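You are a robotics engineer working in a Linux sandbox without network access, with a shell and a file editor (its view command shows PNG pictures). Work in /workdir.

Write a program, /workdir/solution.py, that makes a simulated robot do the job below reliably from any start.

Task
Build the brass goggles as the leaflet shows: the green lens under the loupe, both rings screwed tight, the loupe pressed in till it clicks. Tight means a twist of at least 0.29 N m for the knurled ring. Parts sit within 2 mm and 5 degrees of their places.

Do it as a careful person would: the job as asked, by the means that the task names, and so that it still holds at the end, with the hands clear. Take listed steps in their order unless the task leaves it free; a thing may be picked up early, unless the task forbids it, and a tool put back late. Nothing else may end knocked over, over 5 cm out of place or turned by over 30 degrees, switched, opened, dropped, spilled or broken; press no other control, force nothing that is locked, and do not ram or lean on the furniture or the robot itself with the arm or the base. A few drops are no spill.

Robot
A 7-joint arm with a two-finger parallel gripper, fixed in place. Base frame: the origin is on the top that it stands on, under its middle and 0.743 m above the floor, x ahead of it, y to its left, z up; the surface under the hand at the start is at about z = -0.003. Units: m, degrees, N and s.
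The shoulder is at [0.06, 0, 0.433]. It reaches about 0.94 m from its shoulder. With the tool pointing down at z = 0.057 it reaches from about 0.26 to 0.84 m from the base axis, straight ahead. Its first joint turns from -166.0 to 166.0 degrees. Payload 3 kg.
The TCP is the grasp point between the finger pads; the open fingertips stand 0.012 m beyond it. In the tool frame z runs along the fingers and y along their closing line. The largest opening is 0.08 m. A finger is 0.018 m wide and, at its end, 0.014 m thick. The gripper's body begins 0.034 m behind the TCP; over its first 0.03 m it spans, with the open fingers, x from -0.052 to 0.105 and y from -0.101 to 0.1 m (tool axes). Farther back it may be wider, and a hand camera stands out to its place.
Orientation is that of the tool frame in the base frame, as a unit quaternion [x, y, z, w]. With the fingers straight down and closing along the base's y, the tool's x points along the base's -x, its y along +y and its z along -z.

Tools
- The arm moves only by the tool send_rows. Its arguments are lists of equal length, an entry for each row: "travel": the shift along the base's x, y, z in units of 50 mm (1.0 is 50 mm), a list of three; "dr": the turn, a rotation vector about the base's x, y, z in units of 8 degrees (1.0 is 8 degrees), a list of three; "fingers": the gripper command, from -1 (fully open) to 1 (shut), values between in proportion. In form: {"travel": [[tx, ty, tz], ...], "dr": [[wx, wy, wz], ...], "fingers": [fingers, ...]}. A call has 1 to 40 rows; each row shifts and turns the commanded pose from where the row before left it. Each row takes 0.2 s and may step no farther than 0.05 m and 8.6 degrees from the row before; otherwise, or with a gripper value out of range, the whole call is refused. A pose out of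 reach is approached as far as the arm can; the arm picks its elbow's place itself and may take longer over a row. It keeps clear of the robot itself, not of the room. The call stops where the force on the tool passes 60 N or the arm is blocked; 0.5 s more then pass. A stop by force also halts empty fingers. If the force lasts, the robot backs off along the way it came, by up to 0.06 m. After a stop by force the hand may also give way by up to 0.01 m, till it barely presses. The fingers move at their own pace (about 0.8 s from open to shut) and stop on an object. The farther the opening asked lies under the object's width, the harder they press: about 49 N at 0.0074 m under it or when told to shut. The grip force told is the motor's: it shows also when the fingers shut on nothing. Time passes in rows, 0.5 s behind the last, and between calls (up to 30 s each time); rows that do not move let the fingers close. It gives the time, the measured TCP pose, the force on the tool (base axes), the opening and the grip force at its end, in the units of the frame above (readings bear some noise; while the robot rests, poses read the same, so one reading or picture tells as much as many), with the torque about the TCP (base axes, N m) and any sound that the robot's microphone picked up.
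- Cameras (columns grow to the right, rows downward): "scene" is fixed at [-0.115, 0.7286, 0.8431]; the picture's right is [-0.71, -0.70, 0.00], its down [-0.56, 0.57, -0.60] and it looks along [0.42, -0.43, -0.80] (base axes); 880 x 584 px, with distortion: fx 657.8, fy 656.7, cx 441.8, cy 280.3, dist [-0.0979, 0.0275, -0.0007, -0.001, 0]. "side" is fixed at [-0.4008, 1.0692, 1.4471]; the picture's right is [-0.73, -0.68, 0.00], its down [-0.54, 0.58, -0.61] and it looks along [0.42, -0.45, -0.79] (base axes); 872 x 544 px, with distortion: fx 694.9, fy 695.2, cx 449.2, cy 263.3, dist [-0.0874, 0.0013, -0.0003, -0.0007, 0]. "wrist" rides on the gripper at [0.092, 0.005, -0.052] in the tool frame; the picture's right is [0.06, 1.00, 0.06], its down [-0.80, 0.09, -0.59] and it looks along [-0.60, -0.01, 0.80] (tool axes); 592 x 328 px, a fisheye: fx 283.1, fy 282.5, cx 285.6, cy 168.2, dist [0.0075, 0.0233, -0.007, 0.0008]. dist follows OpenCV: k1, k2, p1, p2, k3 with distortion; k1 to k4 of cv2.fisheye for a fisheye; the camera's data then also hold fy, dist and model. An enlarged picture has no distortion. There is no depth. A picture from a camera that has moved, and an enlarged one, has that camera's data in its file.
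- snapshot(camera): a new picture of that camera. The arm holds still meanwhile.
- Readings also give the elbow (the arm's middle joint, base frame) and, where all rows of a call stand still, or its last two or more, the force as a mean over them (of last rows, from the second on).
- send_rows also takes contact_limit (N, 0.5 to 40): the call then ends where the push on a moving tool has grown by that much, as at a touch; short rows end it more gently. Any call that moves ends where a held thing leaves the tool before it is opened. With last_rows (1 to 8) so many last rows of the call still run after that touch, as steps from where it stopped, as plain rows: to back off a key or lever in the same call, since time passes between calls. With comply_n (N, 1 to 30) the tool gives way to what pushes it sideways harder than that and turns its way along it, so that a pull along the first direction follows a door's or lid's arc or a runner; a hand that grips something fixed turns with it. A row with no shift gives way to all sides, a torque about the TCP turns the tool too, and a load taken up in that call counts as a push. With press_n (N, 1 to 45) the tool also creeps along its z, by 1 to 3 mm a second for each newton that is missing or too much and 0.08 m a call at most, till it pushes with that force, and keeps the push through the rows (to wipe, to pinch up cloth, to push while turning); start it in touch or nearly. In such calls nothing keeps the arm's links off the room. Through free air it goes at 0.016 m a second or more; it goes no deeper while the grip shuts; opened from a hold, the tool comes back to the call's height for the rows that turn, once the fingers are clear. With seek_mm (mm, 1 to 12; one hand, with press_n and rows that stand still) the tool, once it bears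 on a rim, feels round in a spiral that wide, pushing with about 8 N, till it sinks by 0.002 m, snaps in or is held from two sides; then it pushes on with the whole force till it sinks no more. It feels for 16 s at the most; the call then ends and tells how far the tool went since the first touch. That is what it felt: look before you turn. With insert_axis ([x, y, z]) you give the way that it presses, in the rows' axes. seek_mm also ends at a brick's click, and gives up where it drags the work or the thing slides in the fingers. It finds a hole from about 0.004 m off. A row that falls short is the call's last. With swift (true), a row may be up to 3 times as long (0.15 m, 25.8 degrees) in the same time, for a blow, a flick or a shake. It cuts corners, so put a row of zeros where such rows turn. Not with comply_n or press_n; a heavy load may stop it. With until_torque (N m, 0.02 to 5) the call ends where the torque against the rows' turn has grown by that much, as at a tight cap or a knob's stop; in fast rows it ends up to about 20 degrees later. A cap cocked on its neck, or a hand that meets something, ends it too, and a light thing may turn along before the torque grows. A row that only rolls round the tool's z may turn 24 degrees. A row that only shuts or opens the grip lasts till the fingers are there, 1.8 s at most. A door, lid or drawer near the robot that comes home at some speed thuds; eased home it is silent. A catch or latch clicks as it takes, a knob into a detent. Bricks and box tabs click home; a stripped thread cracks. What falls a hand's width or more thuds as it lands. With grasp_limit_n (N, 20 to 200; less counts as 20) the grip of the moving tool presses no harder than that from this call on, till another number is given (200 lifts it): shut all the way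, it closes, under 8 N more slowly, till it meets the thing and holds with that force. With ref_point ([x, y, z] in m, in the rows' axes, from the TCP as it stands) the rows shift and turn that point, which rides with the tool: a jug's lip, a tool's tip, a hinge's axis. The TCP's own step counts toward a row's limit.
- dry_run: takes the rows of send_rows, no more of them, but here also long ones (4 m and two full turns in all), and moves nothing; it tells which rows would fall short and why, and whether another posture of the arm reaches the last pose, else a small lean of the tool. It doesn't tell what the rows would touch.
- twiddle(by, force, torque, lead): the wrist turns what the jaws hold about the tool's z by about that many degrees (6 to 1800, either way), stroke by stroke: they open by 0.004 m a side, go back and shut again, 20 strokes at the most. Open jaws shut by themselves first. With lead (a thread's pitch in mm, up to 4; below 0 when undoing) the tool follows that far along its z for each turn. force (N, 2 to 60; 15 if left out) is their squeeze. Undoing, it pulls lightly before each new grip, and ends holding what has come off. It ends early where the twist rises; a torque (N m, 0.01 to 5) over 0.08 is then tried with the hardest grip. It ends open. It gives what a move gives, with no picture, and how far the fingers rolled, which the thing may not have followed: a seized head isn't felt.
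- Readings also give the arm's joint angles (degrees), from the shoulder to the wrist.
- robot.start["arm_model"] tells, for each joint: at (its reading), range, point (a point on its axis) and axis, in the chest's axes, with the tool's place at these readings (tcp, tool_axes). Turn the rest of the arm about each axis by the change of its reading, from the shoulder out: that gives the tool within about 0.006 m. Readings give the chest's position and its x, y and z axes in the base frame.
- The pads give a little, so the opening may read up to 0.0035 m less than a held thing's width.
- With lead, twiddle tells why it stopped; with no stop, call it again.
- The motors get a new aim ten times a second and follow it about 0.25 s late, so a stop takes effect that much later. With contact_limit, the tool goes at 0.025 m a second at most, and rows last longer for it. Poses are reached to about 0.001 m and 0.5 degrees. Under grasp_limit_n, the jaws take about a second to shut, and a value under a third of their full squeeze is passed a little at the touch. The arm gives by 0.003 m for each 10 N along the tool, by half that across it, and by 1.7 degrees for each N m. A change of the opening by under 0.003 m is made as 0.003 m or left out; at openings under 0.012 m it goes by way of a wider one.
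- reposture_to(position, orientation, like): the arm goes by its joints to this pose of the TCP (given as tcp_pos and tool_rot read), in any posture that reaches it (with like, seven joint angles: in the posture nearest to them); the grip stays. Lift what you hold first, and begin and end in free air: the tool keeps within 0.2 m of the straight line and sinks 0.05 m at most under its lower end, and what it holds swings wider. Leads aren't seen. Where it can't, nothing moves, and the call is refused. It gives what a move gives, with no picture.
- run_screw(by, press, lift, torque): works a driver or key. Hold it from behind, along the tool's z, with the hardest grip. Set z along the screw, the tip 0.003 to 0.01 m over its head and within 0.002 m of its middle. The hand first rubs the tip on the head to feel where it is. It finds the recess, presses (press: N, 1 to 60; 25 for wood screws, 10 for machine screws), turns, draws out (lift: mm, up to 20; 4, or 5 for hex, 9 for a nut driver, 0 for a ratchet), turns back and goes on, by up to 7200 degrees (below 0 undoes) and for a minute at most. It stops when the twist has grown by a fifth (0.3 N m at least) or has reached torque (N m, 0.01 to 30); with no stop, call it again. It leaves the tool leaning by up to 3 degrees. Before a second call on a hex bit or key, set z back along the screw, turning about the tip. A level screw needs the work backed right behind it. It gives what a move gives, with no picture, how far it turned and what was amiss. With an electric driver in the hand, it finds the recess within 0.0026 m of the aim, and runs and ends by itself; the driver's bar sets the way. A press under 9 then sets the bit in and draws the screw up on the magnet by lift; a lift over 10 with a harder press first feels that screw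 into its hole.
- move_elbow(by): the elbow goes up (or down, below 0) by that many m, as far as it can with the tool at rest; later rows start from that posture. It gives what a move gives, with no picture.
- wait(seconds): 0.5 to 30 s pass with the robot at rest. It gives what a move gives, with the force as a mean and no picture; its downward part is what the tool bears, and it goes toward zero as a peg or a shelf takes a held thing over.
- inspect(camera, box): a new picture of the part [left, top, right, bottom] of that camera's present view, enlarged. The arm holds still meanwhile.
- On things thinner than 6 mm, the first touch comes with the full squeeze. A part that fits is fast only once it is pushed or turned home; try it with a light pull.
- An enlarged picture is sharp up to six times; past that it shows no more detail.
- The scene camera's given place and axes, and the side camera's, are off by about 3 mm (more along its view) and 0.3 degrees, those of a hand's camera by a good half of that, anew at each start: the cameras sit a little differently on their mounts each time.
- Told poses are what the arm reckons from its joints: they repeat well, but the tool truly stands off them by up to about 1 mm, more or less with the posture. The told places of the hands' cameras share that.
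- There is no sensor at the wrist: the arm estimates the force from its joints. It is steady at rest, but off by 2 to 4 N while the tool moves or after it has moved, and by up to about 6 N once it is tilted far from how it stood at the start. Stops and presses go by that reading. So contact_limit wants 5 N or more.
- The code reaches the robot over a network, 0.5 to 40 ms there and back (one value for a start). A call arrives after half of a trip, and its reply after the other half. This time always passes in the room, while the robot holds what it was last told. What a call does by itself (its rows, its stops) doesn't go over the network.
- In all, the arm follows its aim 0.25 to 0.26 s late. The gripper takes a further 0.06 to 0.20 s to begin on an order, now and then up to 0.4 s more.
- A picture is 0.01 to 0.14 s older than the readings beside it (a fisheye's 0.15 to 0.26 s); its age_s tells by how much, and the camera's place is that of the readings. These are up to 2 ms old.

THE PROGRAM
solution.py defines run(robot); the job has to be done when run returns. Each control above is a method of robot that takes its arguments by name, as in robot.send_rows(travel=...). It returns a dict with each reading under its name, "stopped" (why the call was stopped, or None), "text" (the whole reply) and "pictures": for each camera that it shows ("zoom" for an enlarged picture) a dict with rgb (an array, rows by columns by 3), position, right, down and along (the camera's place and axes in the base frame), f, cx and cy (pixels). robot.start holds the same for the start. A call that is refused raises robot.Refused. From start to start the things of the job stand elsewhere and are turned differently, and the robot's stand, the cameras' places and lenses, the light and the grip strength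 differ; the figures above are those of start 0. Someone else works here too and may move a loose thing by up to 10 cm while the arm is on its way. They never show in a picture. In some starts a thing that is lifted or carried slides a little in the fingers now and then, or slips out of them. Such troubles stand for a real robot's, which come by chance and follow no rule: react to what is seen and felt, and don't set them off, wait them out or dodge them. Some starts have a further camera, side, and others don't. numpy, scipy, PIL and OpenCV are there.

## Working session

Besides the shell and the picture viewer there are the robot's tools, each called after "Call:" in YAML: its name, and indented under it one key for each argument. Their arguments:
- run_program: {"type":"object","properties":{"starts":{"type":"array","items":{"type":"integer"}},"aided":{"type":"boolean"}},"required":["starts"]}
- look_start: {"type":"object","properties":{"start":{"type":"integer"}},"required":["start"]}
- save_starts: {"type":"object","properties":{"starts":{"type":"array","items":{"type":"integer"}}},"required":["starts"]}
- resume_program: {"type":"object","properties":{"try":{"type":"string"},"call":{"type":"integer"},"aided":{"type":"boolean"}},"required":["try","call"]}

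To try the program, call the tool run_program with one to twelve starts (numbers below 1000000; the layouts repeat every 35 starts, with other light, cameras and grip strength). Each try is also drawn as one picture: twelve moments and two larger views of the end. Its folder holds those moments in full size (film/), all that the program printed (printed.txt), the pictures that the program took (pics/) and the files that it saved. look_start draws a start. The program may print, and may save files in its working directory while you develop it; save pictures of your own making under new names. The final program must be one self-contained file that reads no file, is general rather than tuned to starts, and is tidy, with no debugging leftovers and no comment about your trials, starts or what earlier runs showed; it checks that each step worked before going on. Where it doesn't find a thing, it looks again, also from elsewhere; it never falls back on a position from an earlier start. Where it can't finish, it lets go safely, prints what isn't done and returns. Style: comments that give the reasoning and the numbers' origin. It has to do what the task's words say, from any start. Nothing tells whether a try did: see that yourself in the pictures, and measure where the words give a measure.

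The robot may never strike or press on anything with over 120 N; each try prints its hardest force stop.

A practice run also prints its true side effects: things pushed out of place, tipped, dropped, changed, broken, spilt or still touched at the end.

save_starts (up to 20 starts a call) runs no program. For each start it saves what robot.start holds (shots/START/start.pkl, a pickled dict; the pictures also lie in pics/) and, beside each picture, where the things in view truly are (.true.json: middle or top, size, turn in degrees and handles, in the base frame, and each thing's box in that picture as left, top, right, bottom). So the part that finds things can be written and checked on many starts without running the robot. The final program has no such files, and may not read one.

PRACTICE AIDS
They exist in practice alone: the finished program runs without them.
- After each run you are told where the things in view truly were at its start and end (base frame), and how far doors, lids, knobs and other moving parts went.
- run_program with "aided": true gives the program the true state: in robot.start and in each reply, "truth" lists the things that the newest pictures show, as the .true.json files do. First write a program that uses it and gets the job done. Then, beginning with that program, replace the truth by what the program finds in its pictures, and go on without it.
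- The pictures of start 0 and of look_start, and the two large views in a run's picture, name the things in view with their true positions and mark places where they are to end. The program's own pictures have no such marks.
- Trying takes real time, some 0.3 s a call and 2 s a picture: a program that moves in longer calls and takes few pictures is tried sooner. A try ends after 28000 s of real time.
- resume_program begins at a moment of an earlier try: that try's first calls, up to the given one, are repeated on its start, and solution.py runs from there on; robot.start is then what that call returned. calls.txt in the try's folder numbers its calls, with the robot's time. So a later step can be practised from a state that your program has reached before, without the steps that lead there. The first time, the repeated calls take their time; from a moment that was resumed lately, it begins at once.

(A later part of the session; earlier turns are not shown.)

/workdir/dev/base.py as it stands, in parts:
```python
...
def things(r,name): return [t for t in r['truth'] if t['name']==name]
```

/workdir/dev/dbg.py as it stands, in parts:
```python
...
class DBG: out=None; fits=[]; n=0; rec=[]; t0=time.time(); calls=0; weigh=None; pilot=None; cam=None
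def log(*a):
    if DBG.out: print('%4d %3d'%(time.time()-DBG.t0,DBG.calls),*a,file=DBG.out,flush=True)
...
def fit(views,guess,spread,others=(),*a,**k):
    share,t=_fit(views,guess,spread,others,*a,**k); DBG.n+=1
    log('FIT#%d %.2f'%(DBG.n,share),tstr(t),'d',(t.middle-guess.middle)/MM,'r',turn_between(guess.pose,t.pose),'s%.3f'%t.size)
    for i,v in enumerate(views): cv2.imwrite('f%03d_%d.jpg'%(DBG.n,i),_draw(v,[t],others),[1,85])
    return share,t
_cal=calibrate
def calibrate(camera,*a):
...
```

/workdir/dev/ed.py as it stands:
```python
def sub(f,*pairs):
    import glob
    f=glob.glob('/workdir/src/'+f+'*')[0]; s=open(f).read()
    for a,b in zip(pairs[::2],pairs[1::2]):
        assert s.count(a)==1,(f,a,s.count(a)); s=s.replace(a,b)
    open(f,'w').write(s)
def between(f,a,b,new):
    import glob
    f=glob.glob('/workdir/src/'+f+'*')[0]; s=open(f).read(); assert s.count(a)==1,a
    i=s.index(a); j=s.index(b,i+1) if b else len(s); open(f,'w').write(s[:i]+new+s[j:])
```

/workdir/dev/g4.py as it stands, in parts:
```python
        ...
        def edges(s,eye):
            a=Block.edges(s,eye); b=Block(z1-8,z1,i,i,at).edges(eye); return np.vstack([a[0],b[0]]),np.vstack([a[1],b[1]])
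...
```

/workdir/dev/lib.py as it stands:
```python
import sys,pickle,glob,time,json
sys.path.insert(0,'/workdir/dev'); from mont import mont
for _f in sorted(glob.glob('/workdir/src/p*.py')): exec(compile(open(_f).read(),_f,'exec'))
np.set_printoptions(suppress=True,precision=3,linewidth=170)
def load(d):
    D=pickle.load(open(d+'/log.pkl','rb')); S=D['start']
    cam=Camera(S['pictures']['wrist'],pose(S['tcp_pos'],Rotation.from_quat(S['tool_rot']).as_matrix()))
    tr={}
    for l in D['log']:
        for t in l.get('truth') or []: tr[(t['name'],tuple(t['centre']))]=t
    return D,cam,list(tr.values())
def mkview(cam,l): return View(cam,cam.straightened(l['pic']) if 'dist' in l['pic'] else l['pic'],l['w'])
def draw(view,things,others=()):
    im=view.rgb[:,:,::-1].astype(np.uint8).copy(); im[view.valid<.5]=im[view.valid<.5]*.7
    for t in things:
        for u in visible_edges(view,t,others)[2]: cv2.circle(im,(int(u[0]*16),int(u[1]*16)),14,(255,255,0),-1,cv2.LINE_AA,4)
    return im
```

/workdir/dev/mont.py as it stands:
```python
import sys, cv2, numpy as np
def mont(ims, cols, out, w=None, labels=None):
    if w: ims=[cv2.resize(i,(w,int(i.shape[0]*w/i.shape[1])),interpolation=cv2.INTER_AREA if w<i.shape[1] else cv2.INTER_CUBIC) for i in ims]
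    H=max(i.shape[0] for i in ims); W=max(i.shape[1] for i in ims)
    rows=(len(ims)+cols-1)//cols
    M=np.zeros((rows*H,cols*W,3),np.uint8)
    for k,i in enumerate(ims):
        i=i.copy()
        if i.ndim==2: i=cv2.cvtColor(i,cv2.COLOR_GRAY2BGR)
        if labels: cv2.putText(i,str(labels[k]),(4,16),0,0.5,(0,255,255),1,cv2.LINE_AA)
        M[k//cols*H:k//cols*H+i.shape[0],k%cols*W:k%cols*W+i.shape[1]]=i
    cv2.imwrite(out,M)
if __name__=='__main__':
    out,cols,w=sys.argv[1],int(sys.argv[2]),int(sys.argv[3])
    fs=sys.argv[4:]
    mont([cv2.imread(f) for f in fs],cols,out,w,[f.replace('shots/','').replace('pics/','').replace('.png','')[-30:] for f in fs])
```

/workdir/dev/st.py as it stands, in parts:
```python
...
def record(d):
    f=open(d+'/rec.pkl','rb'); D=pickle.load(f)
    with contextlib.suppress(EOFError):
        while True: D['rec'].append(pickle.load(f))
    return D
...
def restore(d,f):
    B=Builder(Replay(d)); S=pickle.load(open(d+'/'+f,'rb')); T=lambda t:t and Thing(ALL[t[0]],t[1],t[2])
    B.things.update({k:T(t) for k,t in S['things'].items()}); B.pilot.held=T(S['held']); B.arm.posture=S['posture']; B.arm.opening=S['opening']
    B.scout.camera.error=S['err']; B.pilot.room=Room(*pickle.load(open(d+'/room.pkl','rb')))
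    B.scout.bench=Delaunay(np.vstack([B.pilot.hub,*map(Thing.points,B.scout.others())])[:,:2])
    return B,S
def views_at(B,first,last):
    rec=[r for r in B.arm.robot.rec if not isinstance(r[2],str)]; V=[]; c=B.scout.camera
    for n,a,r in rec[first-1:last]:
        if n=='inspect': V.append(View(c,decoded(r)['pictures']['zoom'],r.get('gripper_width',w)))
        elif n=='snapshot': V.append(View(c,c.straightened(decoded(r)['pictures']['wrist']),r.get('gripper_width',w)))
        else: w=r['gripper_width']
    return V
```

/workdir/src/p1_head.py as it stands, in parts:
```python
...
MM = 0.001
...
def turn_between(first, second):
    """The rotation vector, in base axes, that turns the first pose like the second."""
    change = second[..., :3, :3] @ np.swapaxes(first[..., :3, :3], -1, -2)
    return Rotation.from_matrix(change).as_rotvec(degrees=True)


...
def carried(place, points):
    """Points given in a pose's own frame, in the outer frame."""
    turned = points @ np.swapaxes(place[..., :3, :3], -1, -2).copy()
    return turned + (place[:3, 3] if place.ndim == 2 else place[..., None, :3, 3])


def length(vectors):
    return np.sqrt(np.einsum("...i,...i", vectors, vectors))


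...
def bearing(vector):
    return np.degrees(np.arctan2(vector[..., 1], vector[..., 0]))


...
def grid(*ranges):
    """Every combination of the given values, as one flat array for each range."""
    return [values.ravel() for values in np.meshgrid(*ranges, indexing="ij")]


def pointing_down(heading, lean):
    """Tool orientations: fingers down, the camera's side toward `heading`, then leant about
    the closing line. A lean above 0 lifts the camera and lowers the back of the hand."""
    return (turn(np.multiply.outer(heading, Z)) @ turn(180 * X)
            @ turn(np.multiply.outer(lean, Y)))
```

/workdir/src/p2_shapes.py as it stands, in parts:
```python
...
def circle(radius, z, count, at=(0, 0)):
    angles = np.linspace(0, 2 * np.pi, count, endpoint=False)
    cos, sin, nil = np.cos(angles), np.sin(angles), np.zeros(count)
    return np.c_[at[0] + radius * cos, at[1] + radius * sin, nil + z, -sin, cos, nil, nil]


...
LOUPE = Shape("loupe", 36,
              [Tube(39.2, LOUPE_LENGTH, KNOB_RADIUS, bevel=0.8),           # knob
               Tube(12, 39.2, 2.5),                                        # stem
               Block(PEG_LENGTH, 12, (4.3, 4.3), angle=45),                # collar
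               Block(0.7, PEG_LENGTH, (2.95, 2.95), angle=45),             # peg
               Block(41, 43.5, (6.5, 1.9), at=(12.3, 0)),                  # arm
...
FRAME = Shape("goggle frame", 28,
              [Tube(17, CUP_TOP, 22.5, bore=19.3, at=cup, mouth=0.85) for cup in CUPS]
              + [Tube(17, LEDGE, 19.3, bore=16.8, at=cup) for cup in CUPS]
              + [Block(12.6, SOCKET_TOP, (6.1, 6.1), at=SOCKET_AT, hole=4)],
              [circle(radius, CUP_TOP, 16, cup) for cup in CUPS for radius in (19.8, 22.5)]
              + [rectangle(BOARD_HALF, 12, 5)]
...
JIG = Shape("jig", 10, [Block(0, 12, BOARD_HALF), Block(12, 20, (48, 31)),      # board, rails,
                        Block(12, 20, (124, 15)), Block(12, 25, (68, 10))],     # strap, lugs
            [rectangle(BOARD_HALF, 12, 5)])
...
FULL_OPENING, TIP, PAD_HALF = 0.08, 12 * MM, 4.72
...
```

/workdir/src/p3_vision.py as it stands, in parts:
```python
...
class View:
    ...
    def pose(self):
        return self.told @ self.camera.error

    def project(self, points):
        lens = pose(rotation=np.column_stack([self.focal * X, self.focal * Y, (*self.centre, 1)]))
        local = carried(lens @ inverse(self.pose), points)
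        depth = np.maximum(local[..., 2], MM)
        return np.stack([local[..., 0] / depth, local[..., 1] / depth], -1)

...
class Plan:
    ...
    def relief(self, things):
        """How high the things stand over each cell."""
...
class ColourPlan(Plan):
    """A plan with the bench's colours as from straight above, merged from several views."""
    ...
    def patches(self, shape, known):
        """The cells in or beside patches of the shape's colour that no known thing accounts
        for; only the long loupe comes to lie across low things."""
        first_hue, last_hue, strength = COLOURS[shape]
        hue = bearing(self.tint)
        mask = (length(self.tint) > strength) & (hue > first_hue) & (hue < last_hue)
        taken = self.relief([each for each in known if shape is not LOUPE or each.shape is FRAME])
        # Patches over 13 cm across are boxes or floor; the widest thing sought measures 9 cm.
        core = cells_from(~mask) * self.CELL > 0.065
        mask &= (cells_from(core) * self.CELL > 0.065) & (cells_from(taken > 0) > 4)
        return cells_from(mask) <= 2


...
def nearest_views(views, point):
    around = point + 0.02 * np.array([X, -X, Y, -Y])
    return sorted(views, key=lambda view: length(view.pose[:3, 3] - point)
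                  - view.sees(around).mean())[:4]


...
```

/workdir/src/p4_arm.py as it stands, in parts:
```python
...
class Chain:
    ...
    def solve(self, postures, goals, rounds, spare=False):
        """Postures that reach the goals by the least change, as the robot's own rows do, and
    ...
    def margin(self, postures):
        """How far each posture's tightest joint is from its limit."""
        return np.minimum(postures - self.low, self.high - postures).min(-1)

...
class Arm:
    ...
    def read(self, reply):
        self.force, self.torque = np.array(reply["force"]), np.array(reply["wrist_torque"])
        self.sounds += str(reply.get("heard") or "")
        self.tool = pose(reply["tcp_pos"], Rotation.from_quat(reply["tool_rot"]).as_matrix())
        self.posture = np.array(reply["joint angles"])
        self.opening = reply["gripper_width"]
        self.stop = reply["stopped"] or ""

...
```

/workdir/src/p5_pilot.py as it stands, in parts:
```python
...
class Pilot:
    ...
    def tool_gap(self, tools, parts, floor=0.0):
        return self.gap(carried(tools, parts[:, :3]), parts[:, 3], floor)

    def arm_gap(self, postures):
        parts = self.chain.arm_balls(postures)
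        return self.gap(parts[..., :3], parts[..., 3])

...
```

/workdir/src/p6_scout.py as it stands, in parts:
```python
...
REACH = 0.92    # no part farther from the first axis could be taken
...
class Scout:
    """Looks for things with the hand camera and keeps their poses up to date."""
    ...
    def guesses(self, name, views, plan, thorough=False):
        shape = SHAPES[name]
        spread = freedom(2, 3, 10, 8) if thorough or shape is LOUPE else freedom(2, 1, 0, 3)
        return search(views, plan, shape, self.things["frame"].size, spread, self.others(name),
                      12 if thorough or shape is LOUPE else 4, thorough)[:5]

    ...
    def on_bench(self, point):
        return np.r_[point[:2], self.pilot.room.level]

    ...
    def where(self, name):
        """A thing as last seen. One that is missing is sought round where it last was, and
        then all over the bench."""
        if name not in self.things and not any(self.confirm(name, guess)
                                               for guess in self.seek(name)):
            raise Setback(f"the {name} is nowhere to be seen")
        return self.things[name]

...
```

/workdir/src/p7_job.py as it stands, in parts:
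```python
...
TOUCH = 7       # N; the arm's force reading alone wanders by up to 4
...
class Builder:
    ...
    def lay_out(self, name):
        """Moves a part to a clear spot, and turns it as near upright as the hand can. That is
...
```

View /workdir/start0/pics/000_scene.png

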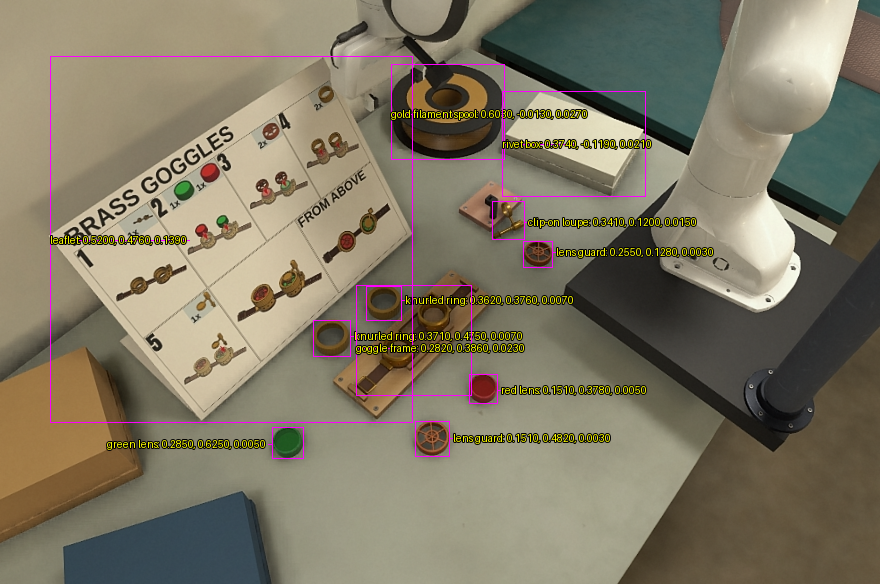

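```bash
cd /workdir && python3 -c "
import json
print(json.load(open('shots/3/pics/000_scene.true.json')) if 0 else '')" ; ls shots/3 shots/3/pics; python3 - <<'E'
import json,glob
for s in range(40):
    L={}
    for f in glob.glob(f'/workdir/shots/{s}/**/*.true.json',recursive=True):
        d=json.load(open(f))
        for t in (d if isinstance(d,list) else d.get('things',d)):
            if 'loupe' in t['name']: L=t
    print(s,{k:v for k,v in L.items() if k not in('box','name')})
E
for s in 1 2 3 7 16 20 25 31 32 33; do echo $s; grep -m2 -E "SEARCH loupe [0-9]" runs/015_start$s/out.txt; done
```

```text
shots/3:
pics
start.pkl

shots/3/pics:
000_scene.json
000_scene.png
000_scene.true.json
000_side.json
000_side.png
000_side.true.json
000_wrist.json
000_wrist.png
000_wrist.true.json
0 {'centre': [0.341, 0.12, 0.015], 'size': [0.043, 0.043, 0.06], 'yaw': 164.0, 'tilt': 87, 'foot_top_z': [-0.011, 0.041]}
1 {}
2 {'centre': [0.131, -0.463, 0.004], 'size': [0.041, 0.041, 0.057], 'yaw': 59.0, 'tilt': 90, 'foot_top_z': [-0.024, 0.033]}
3 {'centre': [0.381, 0.526, 0.005], 'size': [0.039, 0.039, 0.054], 'yaw': -161.0, 'tilt': 101, 'foot_top_z': [-0.027, 0.037]}
4 {'centre': [0.711, 0.158, 0.007], 'size': [0.04, 0.04, 0.056], 'yaw': -140.0, 'tilt': 90, 'foot_top_z': [-0.021, 0.035]}
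5 {'centre': [0.362, 0.548, 0.004], 'size': [0.044, 0.044, 0.061], 'yaw': -158.0, 'tilt': 90, 'foot_top_z': [-0.026, 0.034]}
6 {'centre': [0.491, 0.068, 0.01], 'size': [0.044, 0.044, 0.062], 'yaw': -126.0, 'tilt': 90, 'foot_top_z': [-0.02, 0.041]}
7 {'centre': [0.379, 0.2, 0.013], 'size': [0.039, 0.039, 0.054], 'yaw': -7.0, 'tilt': 76, 'foot_top_z': [-0.019, 0.045]}
8 {'centre': [0.33, 0.154, 0.006], 'size': [0.042, 0.042, 0.059], 'yaw': -19.0, 'tilt': 90, 'foot_top_z': [-0.024, 0.035]}
9 {'centre': [0.122, 0.339, 0.006], 'size': [0.041, 0.041, 0.057], 'yaw': -5.0, 'tilt': 90, 'foot_top_z': [-0.023, 0.034]}
10 {'centre': [0.371, -0.088, 0.003], 'size': [0.04, 0.04, 0.055], 'yaw': 58.0, 'tilt': 90, 'foot_top_z': [-0.025, 0.03]}
11 {'centre': [0.184, 0.442, 0.003], 'size': [0.044, 0.044, 0.061], 'yaw': -141.0, 'tilt': 90, 'foot_top_z': [-0.027, 0.034]}
12 {'centre': [0.31, -0.06, 0.009], 'size': [0.039, 0.039, 0.054], 'yaw': -173.0, 'tilt': 90, 'foot_top_z': [-0.017, 0.036]}
13 {'centre': [0.229, 0.308, 0.008], 'size': [0.038, 0.038, 0.053], 'yaw': -128.0, 'tilt': 90, 'foot_top_z': [-0.019, 0.034]}
14 {'centre': [0.084, -0.521, 0.004], 'size': [0.042, 0.042, 0.059], 'yaw': 24.0, 'tilt': 90, 'foot_top_z': [-0.026, 0.033]}
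15 {'centre': [0.47, 0.473, 0.004], 'size': [0.045, 0.045, 0.062], 'yaw': -63.0, 'tilt': 90, 'foot_top_z': [-0.027, 0.034]}
16 {'centre': [0.186, -0.42, 0.011], 'size': [0.044, 0.044, 0.062], 'yaw': -114.0, 'tilt': 90, 'foot_top_z': [-0.019, 0.042]}
17 {'centre': [0.266, -0.092, 0.006], 'size': [0.039, 0.039, 0.054], 'yaw': -50.0, 'tilt': 90, 'foot_top_z': [-0.021, 0.033]}
18 {'centre': [0.278, 0.093, 0.006], 'size': [0.044, 0.044, 0.061], 'yaw': 71.0, 'tilt': 90, 'foot_top_z': [-0.024, 0.036]}
19 {'centre': [0.397, 0.208, 0.009], 'size': [0.041, 0.041, 0.057], 'yaw': 84.0, 'tilt': 89, 'foot_top_z': [-0.014, 0.033]}
20 {'centre': [0.467, 0.215, 0.007], 'size': [0.043, 0.043, 0.059], 'yaw': 96.0, 'tilt': 69, 'foot_top_z': [-0.031, 0.046]}
21 {'centre': [0.23, 0.513, 0.005], 'size': [0.041, 0.041, 0.057], 'yaw': 47.0, 'tilt': 90, 'foot_top_z': [-0.023, 0.033]}
22 {'centre': [0.217, 0.144, 0.003], 'size': [0.041, 0.041, 0.057], 'yaw': 177.0, 'tilt': 90, 'foot_top_z': [-0.025, 0.031]}
23 {'centre': [0.34, 0.206, 0.009], 'size': [0.044, 0.044, 0.062], 'yaw': -55.0, 'tilt': 90, 'foot_top_z': [-0.021, 0.04]}
24 {'centre': [0.356, -0.054, 0.01], 'size': [0.039, 0.039, 0.054], 'yaw': -74.0, 'tilt': 90, 'foot_top_z': [-0.017, 0.037]}
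25 {'centre': [0.301, 0.043, 0.006], 'size': [0.044, 0.044, 0.061], 'yaw': -101.0, 'tilt': 73, 'foot_top_z': [-0.033, 0.044]}
26 {'centre': [0.29, 0.081, 0.002], 'size': [0.041, 0.041, 0.057], 'yaw': -121.0, 'tilt': 90, 'foot_top_z': [-0.026, 0.03]}
27 {'centre': [0.358, 0.229, 0.007], 'size': [0.039, 0.039, 0.054], 'yaw': -165.0, 'tilt': 85, 'foot_top_z': [-0.023, 0.036]}
28 {'centre': [0.347, 0.028, 0.01], 'size': [0.041, 0.041, 0.058], 'yaw': -72.0, 'tilt': 90, 'foot_top_z': [-0.019, 0.039]}
29 {'centre': [0.248, 0.212, 0.005], 'size': [0.039, 0.039, 0.054], 'yaw': 158.0, 'tilt': 90, 'foot_top_z': [-0.022, 0.032]}
30 {'centre': [0.314, 0.268, 0.004], 'size': [0.039, 0.039, 0.054], 'yaw': -153.0, 'tilt': 90, 'foot_top_z': [-0.023, 0.031]}
31 {'centre': [0.237, -0.212, 0.006], 'size': [0.042, 0.042, 0.059], 'yaw': -26.0, 'tilt': 69, 'foot_top_z': [-0.032, 0.044]}
32 {'centre': [0.123, -0.334, 0.01], 'size': [0.045, 0.045, 0.062], 'yaw': -25.0, 'tilt': 90, 'foot_top_z': [-0.02, 0.041]}
33 {'centre': [0.282, 0.294, 0.003], 'size': [0.039, 0.039, 0.055], 'yaw': 26.0, 'tilt': 90, 'foot_top_z': [-0.024, 0.031]}
34 {'centre': [0.333, 0.008, 0.002], 'size': [0.044, 0.044, 0.061], 'yaw': 35.0, 'tilt': 90, 'foot_top_z': [-0.028, 0.032]}
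35 {'centre': [0.332, 0.117, 0.008], 'size': [0.043, 0.043, 0.06], 'yaw': 144.0, 'tilt': 90, 'foot_top_z': [-0.022, 0.038]}
36 {}
37 {'centre': [0.136, -0.455, 0.004], 'size': [0.041, 0.041, 0.057], 'yaw': 63.0, 'tilt': 90, 'foot_top_z': [-0.024, 0.033]}
38 {'centre': [0.39, 0.527, 0.002], 'size': [0.039, 0.039, 0.054], 'yaw': -164.0, 'tilt': 90, 'foot_top_z': [-0.025, 0.029]}
39 {'centre': [0.707, 0.149, 0.007], 'size': [0.04, 0.04, 0.056], 'yaw': -161.0, 'tilt': 90, 'foot_top_z': [-0.021, 0.035]}
1
 459  70 SEARCH loupe 0.51[271 395  13] 0.47[272 451  29] 0.45[337 442  32] 0.43[291 360  18]
 630  79 SEARCH loupe 0.30[313 361  52] 0.29[293 360  45] 0.28[298 367  61] 0.28[326 404  31]
2
 459  83 SEARCH loupe 0.49[ 137 -580   19] 0.46[  93 -528   22] 0.44[  86 -611   26] 0.43[  86 -618   16]
 645  92 SEARCH loupe 0.34[ 101 -544    5] 0.31[ 124 -630   49] 0.30[ 154 -575   11] 0.29[ 116 -633   42]
3
 500  81 SEARCH loupe 0.53[256 514  12] 0.51[252 458  14] 0.51[312 517  23] 0.47[249 449  23]
 653  90 SEARCH loupe 0.35[261 507  20] 0.31[293 482  31] 0.30[300 480  28] 0.30[266 465  24]
7
 351  71 SEARCH loupe 0.43[421 500  11] 0.41[381 539   3] 0.40[396 193   8] 0.40[414 490   6]
 540  82 SEARCH loupe 0.27[385 465   9] 0.26[393 441  13] 0.26[373 535   1] 0.26[429 489  16]
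16
 409  87 SEARCH loupe 0.49[ 183 -441    9] 0.40[578 524  13] 0.37[280 110   7] 0.36[ 388 -449   13]
20
 330  71 SEARCH loupe 0.51[302 511  25] 0.50[450 226  13] 0.49[365 509  34] 0.49[302 443  20]
 491  80 SEARCH loupe 0.31[349 541  35] 0.30[349 548  37] 0.29[334 545  42] 0.28[352 498  56]
25
 391  96 SEARCH loupe 0.49[534 166  27] 0.48[487 114  25] 0.45[310  21   5] 0.45[584 121  25]
 565 106 SEARCH loupe 0.34[499 126  19] 0.30[583 157  59] 0.29[492 126  26] 0.28[544 179  26]
31
 353 107 SEARCH loupe 0.50[ 257 -201    7] 0.37[400 341   6] 0.36[701 135  21] 0.34[390 321  -3]
32
 579  83 SEARCH loupe 0.52[ 142 -336    9] 0.48[ 244 -536   30] 0.48[ 190 -490   37] 0.47[ 193 -494   27]
1280 382 SEARCH loupe 0.52[ 146 -335    5] 0.35[ 143 -320    6] 0.32[  91 -453    5] 0.31[  93 -464    9]
33
 365  71 SEARCH loupe 0.53[300 480  15] 0.50[303 545  18] 0.47[298 475  23] 0.46[320 452  16]
 520  80 SEARCH loupe 0.36[347 508  25] 0.34[344 458  30] 0.31[301 475  27] 0.30[346 507  27]
```

```bash
cd /workdir
python3 - <<'E'
exec(open('/workdir/dev/ed.py').read())
sub('p3',"""        taken = self.relief([each for each in known if shape is not LOUPE or each.shape is FRAME])""","""        taken = self.relief([each for each in known if shape is not LOUPE or each.shape is JIG])""")
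s=open('/workdir/dev/dbg.py').read()
s=s.replace("_cal=calibrate","""_meas=Scout.measure
def _m(self,name,*a,**k):
    DBG.best=0; r=_meas(self,name,*a,**k); log('MEAS',bool(r),'%.2f'%DBG.best,name); return r
Scout.measure=_m
_cal=calibrate""").replace("DBG.n+=1","DBG.n+=1; DBG.best=max(getattr(DBG,'best',0),share)")
open('/workdir/dev/dbg.py','w').write(s)
E
cat > dev/l1.py <<'E'
exec(open('/workdir/dev/st.py').read())
import os
for d in sys.argv[1:]:
    sts=sorted(int(os.path.basename(f)[2:-4]) for f in glob.glob(d+'/st*.pkl'))
    B,S=restore(d,'st%d.pkl'%sts[1])
    rec=[r for r in B.arm.robot.rec if not isinstance(r[2],str)]
    first=[i for i,r in enumerate(rec) if r[0]=='inspect'][0]
    V=views_at(B,2,first)
    t=time.time()
    plan=ColourPlan(B.scout.on_bench(B.pilot.hub),REACH,V)
    G=B.scout.guesses('loupe',V,plan)
    L=B.things.get('loupe')
    print(d,len(V),'%.0fs'%(time.time()-t),L and (L.middle/MM).astype(int),'stand',(B.things['stand'].middle/MM).astype(int))
    for s,g in G: print('   %.2f'%s,(g.middle/MM).astype(int),L and '%.0fmm %.0fdeg'%(length(g.middle-L.middle)/MM,length(turn_between(g.pose,L.pose))))
E
python3 dev/l1.py runs/015_start{1,2,3,7,16} > /tmp/a.txt 2>&1 & python3 dev/l1.py runs/015_start{20,25,31,32,33} > /tmp/b.txt 2>&1; wait; cat /tmp/a.txt /tmp/b.txt
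```

```text
runs/015_start1 14 15s None stand [367 133  13]
   0.43 [411  85  -3] None
   0.42 [205 728   4] None
   0.41 [331  88   1] None
   0.40 [324  95   1] None
   0.39 [395 126  15] None
runs/015_start2 18 20s None stand [-165 -419   11]
   0.50 [ 131 -439   -1] None
   0.41 [-195 -426    7] None
   0.40 [-167 -363    5] None
   0.38 [ 313 -667   10] None
   0.35 [-112 -423    9] None
runs/015_start3 14 22s None stand [352 194   9]
   0.41 [276 717  10] None
   0.40 [365 513   3] None
   0.38 [271 740   0] None
   0.37 [323 727  12] None
   0.36 [ 96 450  -3] None
runs/015_start7 14 9s [397 207  11] stand [379 237  13]
   0.44 [422 500  11] 294mm 147deg
   0.41 [384 535  11] 329mm 138deg
   0.40 [416 492   5] 286mm 55deg
   0.40 [397 193   5] 15mm 179deg
   0.39 [389 212  14] 10mm 140deg
runs/015_start16 18 14s [ 184 -442    6] stand [ 346 -385   21]
   0.50 [ 184 -443    3] 3mm 4deg
   0.40 [580 529   9] 1049mm 166deg
   0.40 [281 112  11] 564mm 179deg
   0.37 [ 385 -450   13] 201mm 158deg
   0.36 [ 399 -468   12] 216mm 170deg
runs/015_start20 14 13s [451 229  14] stand [415 188  17]
   0.50 [447 224  13] 6mm 16deg
   0.41 [392 699  18] 474mm 173deg
   0.38 [382 142   1] 112mm 171deg
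   0.37 [358 724  15] 503mm 173deg
   0.35 [293 234  10] 158mm 148deg
runs/015_start25 18 7s [310  23  10] stand [ 406 -149   16]
   0.43 [727 241  16] 472mm 62deg
   0.43 [310  20   6] 5mm 28deg
   0.43 [719 276  10] 482mm 160deg
   0.42 [692 134   5] 398mm 168deg
   0.40 [716  85   8] 411mm 132deg
runs/015_start31 18 7s [ 257 -204   10] stand [ 298 -178   15]
   0.52 [ 257 -202   17] 7mm 13deg
   0.35 [707 135  19] 564mm 86deg
   0.35 [391 308   0] 531mm 164deg
   0.35 [400 341   7] 565mm 99deg
   0.33 [711  77  15] 535mm 147deg
runs/015_start32 18 37s [ 145 -336    6] stand [ -73 -420   20]
   0.52 [ 142 -336    9] 4mm 20deg
   0.45 [ 319 -741   18] 441mm 168deg
   0.39 [ 139 -318    3] 19mm 167deg
   0.38 [ -42 -403   10] 200mm 25deg
   0.37 [  24 -599   14] 290mm 153deg
runs/015_start33 14 9s None stand [399 221  12]
   0.46 [297 308  -2] None
   0.41 [367 178   0] None
   0.40 [250 591   8] None
   0.39 [198 610  11] None
   0.38 [362 182   8] None
```

```bash
cd /workdir && cat > dev/l2.py <<'E'
exec(open('/workdir/dev/st.py').read())
import os
rows=[]
for d in sys.argv[2:]:
    sts=sorted(int(os.path.basename(f)[2:-4]) for f in glob.glob(d+'/st*.pkl'))
    B,S=restore(d,'st%d.pkl'%sts[1])
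    rec=[r for r in B.arm.robot.rec if not isinstance(r[2],str)]
    first=[i for i,r in enumerate(rec) if r[0]=='inspect'][0]
    V=views_at(B,2,first)
    plan=ColourPlan(B.scout.on_bench(B.pilot.hub),REACH,V)
    G=B.scout.guesses('loupe',V,plan)
    row=[]
    for s,g in G[:5]:
        v=nearest_views(V,g.middle)[0]; c=v.project(g.middle)
        M=np.array([[2.5,0,100-2.5*c[0]],[0,2.5,100-2.5*c[1]]])
        im=cv2.warpAffine(v.rgb[:,:,::-1].copy(),M,(200,200),flags=cv2.INTER_CUBIC)
        for u in v.project(carried(g.pose,g.shape.outline[:,:3]*g.scale)): cv2.circle(im,tuple((M@np.r_[u,1]).astype(int).tolist()),1,(255,255,0),-1)
        cv2.putText(im,'%s %.2f'%(d[-2:],s),(2,14),0,.5,(0,255,255),1); row.append(im)
    rows.append(np.hstack(row+[0*im]*(5-len(row))))
cv2.imwrite(sys.argv[1],np.vstack(rows))
E
python3 dev/l2.py my/l2.png runs/015_start{1,3,7,25,33}
```

```text
(no output)
```

View /workdir/my/l2.png

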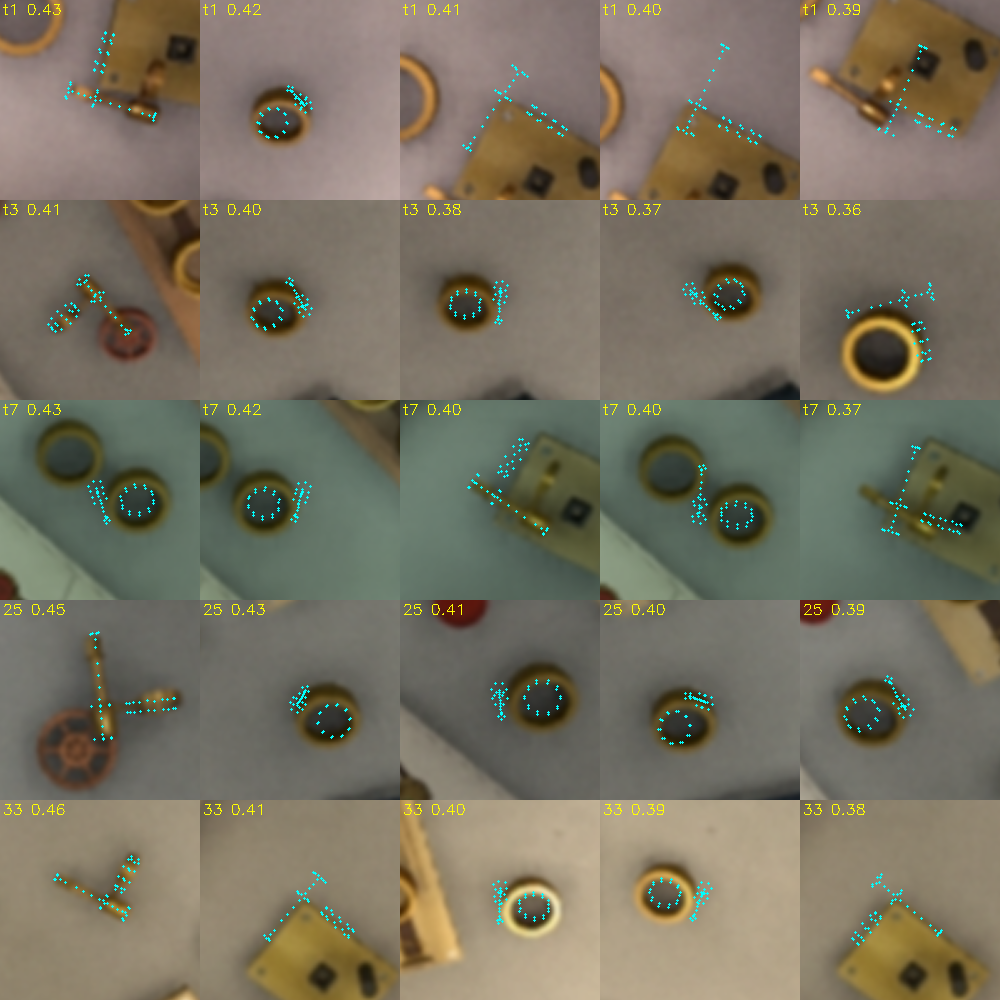

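```bash
cd /workdir
awk '$2>=135 && $2<=152' runs/015_start16/out.txt | cut -c1-170 | tail -22; cat > /tmp/c.py <<'E'
exec(open('/workdir/dev/st.py').read())
B,S=restore('runs/015_start16','sb150.pkl'); P=B.pilot
for k,t in B.things.items(): print(k,(t.middle/MM).astype(int))
print(P.chain.low,P.chain.high,P.room.level)
g=[t for k,t in B.things.items() if 'guard' in k and t.middle[0]<.2][0]
heading,lean=grid(np.arange(0,360,15),np.arange(-30,61,10))
goals=g.pose@pose(np.outer(1.5+9*np.abs(np.sin(np.radians(lean))),Z)*MM)@pointing_down(heading-bearing(g.pose[:3,0]),lean)@pose(-TIP*Z)
hg=P.tool_gap(goals,P.hand)/MM
best=np.full(len(goals),-99.);ag=best.copy()
outward = bearing(goals[:, :3, 3] - P.hub)
for twist,roll in itertools.product((-80,0,80),(-135,45)):
    q,ok=P.chain.solve(np.outer(outward, np.eye(7)[0]) + (0, 20, 0, 130, twist, 40, roll),goals,35,True)
    m=np.where(ok,P.chain.margin(q),-99); ag=np.where(m>best,P.arm_gap(q)/MM,ag); best=np.maximum(best,m)
for h in np.unique(heading): print('%3d'%h,' '.join('%4d/%3d/%3d'%x for x in zip(hg[heading==h],best[heading==h],ag[heading==h])))
E
python3 /tmp/c.py
```

```text
 575 143 send t241 [  0.2   0.6 -19.4] r-1 {'contact_limit': 7} p [281.5 -50.4  66. ] F [-1.3, -0.8, -0.6] Tz 0.08 w39.3/27 
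 576 144 send t243 [  0.    0.  -12.5] r0 {'contact_limit': 9} p [281.  -50.2  53.7] F [-0.8, 1.6, 2.9] Tz 0.15 w39.3/28 
 577 145 send t244 [0. 0. 0.] r0  p [281.  -50.3  52.6] F [-1.7, 1.0, 0.2] Tz 0.14 w49.1/0 
 577 146 send t246 [ 0.  0. 50.] r0  p [280.4 -50.2 102.8] F [-2.6, -1.3, -1.3] Tz 0.01 w49.1/0 
 578 147 send t247 [0. 0. 0.] r0  p [280.5 -50.5 102.9] F [-1.7, -0.4, -0.4] Tz 0.0 w80.1/0 
 582 147 weigh 288 ok 151 best 0.6 tilt 5 q [ -49   20   15  160 -125    0   29] 4.0s
 585 150 FIT#15 0.81 goggle frame [278.7 -90.7   0.9] tilt0.0 yaw-93.2 d [ 0.5  0.3 -0. ] r [0.  0.  0.8] s1.064
 585 150 FIT#16 0.83 red lens [280.9 -50.3  32.7] tilt0.3 yaw116.0 d [-0.4  0.4  0.6] r [0.1 0.1 0. ] s1.064
 585 150 AT red lens True [-0.1 -0.1 -0.1] tilt0.3
 585 150 STEP mount first guard 0
 587 150 weigh 672 ok 0 best inf tilt 0 q [0 0 0 0 0 0 0] 1.1s
 587 150 SETBACK the hand finds no room there
 587 150 STEP lay_out first guard
 664 150 weigh 379 ok 0 best inf tilt 180 q [0 0 0 0 0 0 0] 0.5s
 664 150 SETBACK the hand finds no room there
 686 150 weigh 84 ok 0 best inf tilt 180 q [0 0 0 0 0 0 0] 0.2s
 686 150 SETBACK the hand finds no room there
 703 150 weigh 20 ok 0 best inf tilt 180 q [0 0 0 0 0 0 0] 0.1s
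 703 150 SETBACK the hand finds no room there
 716 150 SETBACK the hand finds no room there
 716 150 SETBACK the hand cannot get at the first guard
 725 152 send t282 [0. 0. 0.] r0  p [290.9 -41.9 116.9] F [-0.7, -0.6, -0.3] Tz -0.02 w80.1/0 
frame [278 -90  30]
jig [278 -90  12]
stand [ 346 -385   21]
first ring [296 136  11]
second ring [ 370 -482   10]
first guard [ 185 -102    5]
second guard [ 373 -123    6]
loupe [ 184 -442    6]
green lens [ 276 -131   40]
red lens [280 -50  41]
[-164.  -99. -164.    6. -164.  -33. -209.] [164.  99. 164. 174. 164. 179. 119.] 0.0014057637010310596
  0  -13/ 16/ 23  -12/ 22/ 75   -4/ 19/ 75  -12/ 15/ 23  -12/  8/ 54  -28/  9/ 40  -34/  9/ 31  -37/ 10/ 22  -53/ 12/ 19  -54/ 15/ 17
 15  -17/ 16/ 21  -16/ 21/ 75   -4/ 18/ 75  -12/ 15/ 24  -25/ 12/ 59  -32/ 11/ 51  -34/ 12/ 52  -37/ 13/ 46  -49/ 14/ 44  -46/ 18/ 39
 30  -19/ 17/ 68  -21/ 24/ 76  -14/ 19/ 76  -26/ 15/ 26  -27/ 14/ 72  -33/ 14/ 70  -34/ 14/ 70  -34/ 16/-37  -34/ 16/ 63  -34/ 20/ 59
 45  -19/ 16/ 26  -24/ 20/ 76  -27/ 17/ 72  -27/ 15/ 29  -28/ 15/ 75  -31/ 15/ 75  -34/ 17/ 75  -34/ 18/  0  -34/ 18/ 74  -34/ 23/ 74
 60  -31/ 21/ 40  -31/ 17/ 40  -28/ 15/ 50  -27/ 15/ 70  -27/ 16/ 75  -31/ 17/ 75  -34/ 17/ 42  -34/ 17/ 75  -27/ 20/ 76  -27/ 25/ 75
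 75  -34/ 18/ 10  -34/ 15/ 18  -27/ 14/ 40  -27/ 15/ 70  -27/ 17/ 76  -31/ 17/ 76  -27/ 16/ 72  -24/ 18/ 76  -15/ 22/ 76  -14/ 28/ 76
 90  -34/ 16/-21  -32/ 11/ 32  -27/ 10/ 32  -27/ 15/ 69  -27/ 18/ 75  -25/ 18/ 75  -18/ 16/ 75  -11/ 19/ 76  -13/ 23/ 76  -12/ 30/ 75
105  -38/  9/-55  -31/  6/ 29  -27/  6/ 28  -27/ 15/ 68  -25/ 18/ 75  -12/ 18/ 75   -9/ 16/ 76  -14/ 19/ 75  -14/ 25/ 75  -23/ 31/ 75
120  -54/  7/  7  -54/-99/-99  -27/  5/-63  -26/ 15/ 68  -22/ 19/ 75   -9/ 17/ 75    0/ 16/ 76   -6/ 19/ 75  -15/ 25/ 75  -24/ 32/ 75
135  -54/  1/-11  -54/-99/-99  -27/  4/-46  -23/ 15/ 67  -23/ 19/ 75  -13/ 17/ 76   -9/ 16/ 76   -9/ 19/ 76  -11/ 25/ 75  -23/ 32/ 76
150  -54/  0/-49  -54/-99/-99  -24/  4/-32  -23/ 15/ 65  -23/ 19/ 75  -13/ 17/ 75   -7/ 15/ 74  -11/ 19/ 75  -14/ 25/ 75  -24/ 32/ 75
165  -54/  4/-64  -47/  0/ 20  -23/  6/ 39  -23/ 14/ 63  -23/ 19/ 76  -13/ 19/ 75   -6/ 15/ 26  -14/ 19/ 66  -15/ 24/ 76  -24/ 31/ 76
180  -34/  5/  3  -28/  7/ 20  -23/ 10/ 41  -23/ 14/ 59  -23/ 18/ 75  -13/ 20/ 75   -4/ 16/ 23   -8/ 19/ 53  -11/ 24/ 76  -18/ 30/ 75
195  -34/ 10/-33  -32/  7/ 26  -25/ 10/ 42  -23/ 14/ 16  -23/ 17/ 72  -13/ 21/ 75   -3/ 16/ 21   -7/ 18/ 41  -14/ 23/ 71  -24/ 29/ 76
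210  -34/ 21/-15  -33/ 15/-11  -27/ 13/  2  -26/ 15/ 21  -18/ 16/ 61  -13/ 20/ 73   -3/ 17/ 68   -8/ 18/ 28  -14/ 21/ 53  -24/ 27/ 75
225  -34/ 23/ 75  -31/ 19/  2  -28/ 16/ 11  -27/ 15/ 24  -27/ 15/ 36  -24/ 18/ 52  -15/ 16/ 26  -14/ 17/ 17  -14/ 20/ 34  -20/ 25/ 57
240  -34/ 25/ 25  -31/ 20/ 18  -27/ 17/ 20  -27/ 15/ 26  -28/ 14/ 35  -31/ 15/ 27  -31/ 19/ 34  -27/ 18/ 18  -26/ 18/ 15  -22/ 22/ 30
255  -27/ 17/ 49  -31/ 24/ 75  -27/ 18/ 28  -27/ 15/ 27  -27/ 14/ 39  -34/ 13/ 33  -34/ 17/  2  -34/ 21/-17  -34/ 16/ -2  -34/ 19/  3
270  -18/ 11/ 74  -25/ 26/ 75  -27/ 19/ 35  -27/ 15/ 28  -27/ 12/ 23  -32/ 11/ 29  -34/ 14/-34  -34/ 19/-32  -34/ 23/-60  -34/ 17/-21
285   -9/ 11/ 27  -12/ 26/ 75  -25/ 21/ 75  -27/ 15/ 30  -27/  7/ 19  -31/  7/ 15  -38/ 12/-64  -37/ 17/-64  -41/ 18/-64  -50/ 14/-50
300   -7/ 12/ 29   -3/ 23/ 76  -13/ 21/ 75  -26/ 15/ 31  -27/  4/ 15  -54/-99/-99  -54/  6/  5  -54/ 15/-64  -54/ 16/-64  -54/ 14/-64
315  -13/ 14/ 29   -6/ 21/ 76   -2/ 20/ 75  -17/ 15/ 32  -27/  1/ 11  -54/-99/-99  -54/  0/-11  -54/  6/-64  -54/ 15/-64  -54/ 12/-64
330  -16/ 15/ 29  -14/ 22/ 75   -4/ 20/ 56  -12/ 15/ 68  -24/  1/ 43  -54/-99/-99  -54/  1/ -6  -54/  5/-31  -54/  7/-48  -54/ 11/-52
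345  -20/ 16/ 26  -19/ 23/ 76   -4/ 19/ 75  -12/ 15/ 66  -16/  4/ 49  -47/  0/ 30  -54/  7/ 11  -54/  7/ -4  -54/  9/-12  -54/ 13/-15
```

```bash
cd /workdir && python3 dev/mont.py my/m.png 3 500 shots/16/pics/000_scene.png runs/015_start16/room.png shots/31/pics/000_scene.png; grep -n -B9 "SETBACK the fingers met" runs/015_start31/out.txt | cut -c1-220 | head -24
```

```text
123- 633 211 FIT#29 0.79 lens guard [408.3  63.7  43.9] tilt179.7 yaw-12.6 d [ 0.1  0.  -0.8] r [0.2 0.1 0. ] s1.050
124- 633 211 AT first guard True [-0.3 -0.3 -0.5] tilt0.1
125- 633 211 STEP mount second guard 1
126- 634 211 weigh 672 ok 18 best 10.2 tilt 16 q [-15  33  17 160 114  -7  66] 1.5s
127- 638 215 FIT#30 0.96 lens guard [183.4 -46.1  -6.3] tilt0.1 yaw-22.9 d [-0.4 -2.  -0.1] r [-2.4  0.2 -0. ] s1.050
128- 639 215 FIT#31 0.75 lens guard [183.5 -46.1   4.7] tilt179.6 yaw-22.9 d [ 0.1  0.1 -0.5] r [ 0.2  0.2 -0. ] s1.050
129- 640 216 send t329 [0. 0. 0.] r0  p [204.6 -47.5  71.5] F [2.1, -0.9, 0.6] Tz -0.05 w56.0/0 
130- 641 217 send t332 [-16.    0.4 -54.8] r-0 {'contact_limit': 7} p [188.8 -46.9  16.7] F [1.8, 2.4, 1.5] Tz 0.07 w56.0/0 
131- 642 218 send t334 [-2.2  0.3 -7.8] r0 {'contact_limit': 7} p [187.4 -46.6  11.8] F [-0.4, 1.0, 1.4] Tz -0.06 w56.0/0 {'stopped': "stopped in row 5: TOUCH
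132: 642 218 SETBACK the fingers met something on their way to the second guard
--
144- 678 247 REFUSED reposture_to it found no way there; nothing moved
145- 684 250 FIT#32 0.62 lens guard [184.  -44.5  -6. ] tilt3.0 yaw-3.2 d [0.2 1.  0.5] r [-2.9 -0.7 -2.6] s1.050
146- 687 250 FIT#33 0.58 lens guard [183.8 -43.9   5.4] tilt177.5 yaw-1.8 d [ 0.   0.  -0.2] r [ 0.6 -0.4  1.3] s1.050
147- 688 250 weigh 672 ok 14 best 9.1 tilt 25 q [ -7  42  17 149 129 -22  46] 1.0s
148- 692 253 FIT#34 0.93 lens guard [183.5 -46.2  -5.9] tilt0.1 yaw-23.2 d [-0.4 -2.   0.1] r [2.9 0.7 0. ] s1.050
149- 692 253 FIT#35 0.73 lens guard [183.8 -46.1   5.3] tilt179.6 yaw-23.2 d [ 0.2  0.1 -0.4] r [ 0.1  0.3 -0. ] s1.050
150- 693 254 send t380 [0. 0. 0.] r0  p [215.2 -32.6  68.8] F [0.9, 0.1, -0.3] Tz 0.04 w56.0/0 
151- 694 255 send t383 [-23.1 -10.6 -51.3] r0 {'contact_limit': 7} p [191.6 -43.3  17.7] F [1.5, -0.4, -0.2] Tz -0.08 w56.0/0 
152- 695 256 send t384 [-3.3 -1.2 -7.3] r0 {'contact_limit': 7} p [189.  -44.1  12.9] F [2.3, -1.6, 3.4] Tz -0.27 w56.0/0 {'stopped': "stopped in row 5: TOUCH
153: 695 256 SETBACK the fingers met something on their way to the second guard
```

View /workdir/my/m.png

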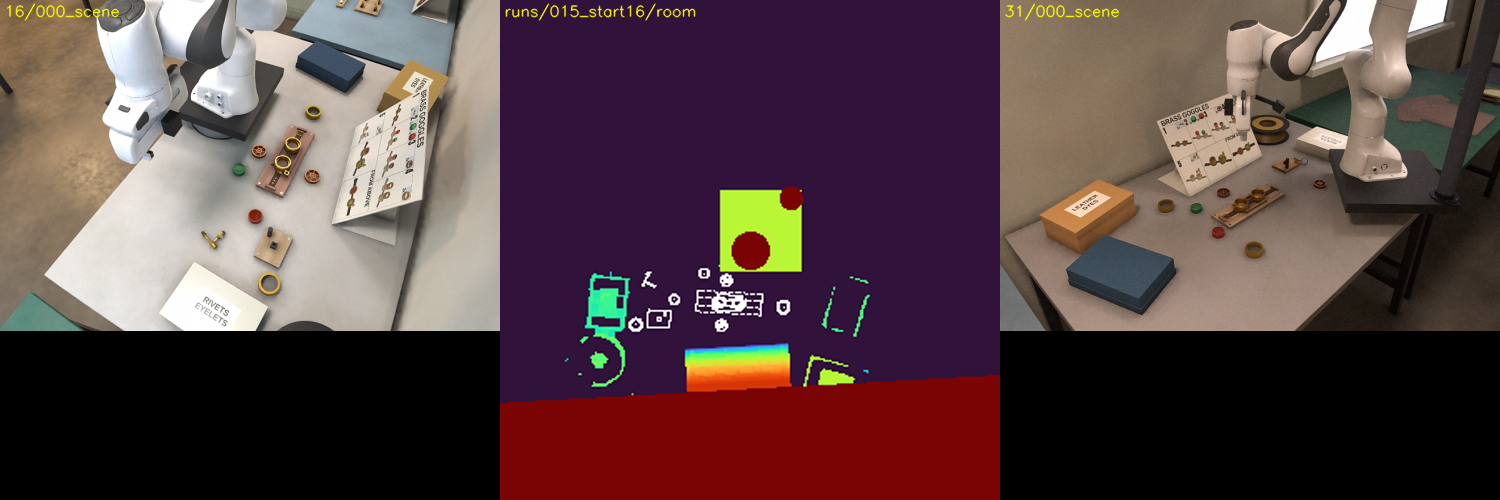

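```bash
cd /workdir && awk '$2>=257 && $2<=305' runs/015_start31/out.txt | grep -E "send|FIT|ok [0-9][0-9]? " | cut -c1-200 | tail -14; python3 - <<'E'
exec(open('/workdir/dev/st.py').read())
D=record('runs/015_start31'); rec=[r for r in D['rec'] if not isinstance(r[2],str)]
print(rec[217][2]['text'][:700])
import json
print([ (t['name'],t['centre']) for t in json.load(open('shots/31/pics/000_scene.true.json')) if 'guard' in t['name']])
# every TOUCH stop in run 015
for d in sorted(glob.glob('runs/015*')):
    for l in open(d+'/out.txt'):
        if 'TOUCH' in l: print(d[-2:],l[4:150].split("{'stopped")[0].replace("{'contact_limit': ",''))
E
```

```text
 726 282 weigh 288 ok 45 best 7.2 tilt 20 q [ 17  31   9 159 126 -13  35] 2.4s
 735 288 FIT#36 0.67 lens guard [184.4 -45.8  -5.9] tilt0.3 yaw8.2 d [ 0.5 -0.4  0.4] r [ 0.1 -0.2  8.5] s1.050
 738 288 FIT#37 0.55 lens guard [184.3 -45.8   5.1] tilt179.8 yaw9.5 d [-0.1 -0.  -0.5] r [-0.3  0.4  1.3] s1.050
 741 288 weigh 672 ok 20 best 9.0 tilt 16 q [ -9  34  13 158 122  -7  61] 2.4s
 743 291 FIT#38 0.94 lens guard [183.7 -46.   -6. ] tilt0.0 yaw36.2 d [-0.7 -0.1 -0.1] r [-0.1  0.2 -0. ] s1.050
 745 291 FIT#39 0.75 lens guard [183.8 -45.9   5. ] tilt179.7 yaw36.2 d [ 0.   0.  -0.6] r [-0.   0.3  0. ] s1.050
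 745 292 send t430 [0. 0. 0.] r0  p [205.9 -46.3  72.2] F [1.0, 2.3, -0.5] Tz -0.01 w56.0/0 
 746 293 send t433 [-16.2   0.3 -54.8] r-0 {'contact_limit': 7} p [189.9 -45.9  17.5] F [1.3, 2.0, 0.1] Tz -0.01 w56.0/0 
 747 294 send t435 [-2.2  0.1 -7.8] r0 {'contact_limit': 7} p [187.6 -45.6  10.1] F [2.0, 0.2, 1.0] Tz -0.05 w56.0/0 {'stopped': "stopped in row 5: TOUCH
 748 295 send t436 [0. 0. 0.] r0 {'grasp_limit_n': 35} p [187.6 -45.6  10.1] F [1.6, 0.2, 0.7] Tz -0.07 w44.7/30 
 749 296 send t438 [-0.  0. 40.] r0  p [187.3 -46.2  50.2] F [1.7, 1.1, -2.8] Tz 0.02 w44.7/30 
 751 298 FIT#40 0.94 lens guard [183.7 -46.7  35.6] tilt0.1 yaw35.2 d [-0.3 -0.6  0.9] r [0.  0.1 0. ] s1.050
 753 298 weigh 24 ok 12 best 4.7 tilt 16 q [  51   37  -20  134  128    7 -102] 1.3s
 762 305 FIT#41 0.95 goggle frame [434.5  91.5  -6. ] tilt0.0 yaw-132.6 d [-0.7 -1.2  0.2] r [ 0.   0.  -0.1] s1.050
time_s: 333.7
tcp_pos: [0.1874, -0.0466, 0.0118]
tool_rot: [0.99, 0.0, -0.138, -0.019]
force: [-0.4, 1.0, 1.4]
wrist_torque: [-0.02, 0.06, -0.06]
gripper_width: 0.056
finger_force: 0.1
joint angles: [10.4, 46.8, -3.5, 153.9, 126.9, 8.5, 59.5]
elbow: [0.3429, 0.0471, 0.5891]
joints allow a turn about the tool's z of: [0.0, 0.0]
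chest position: [0.0001, -0.0001, 0.433]
chest axes: [[1.0, 0.0, 0.0], [0.0, 1.0, 0.0], [0.0, 0.0, 1.0]]
stopped in row 5: the force on the tool changed by as much as was asked; the commanded pose now lies on the row's line, as far along as the tool gotTraceback (most recent call last):
  File "<stdin>", line 5, in <module>
TypeError: string indices must be integers, not 'str'
```

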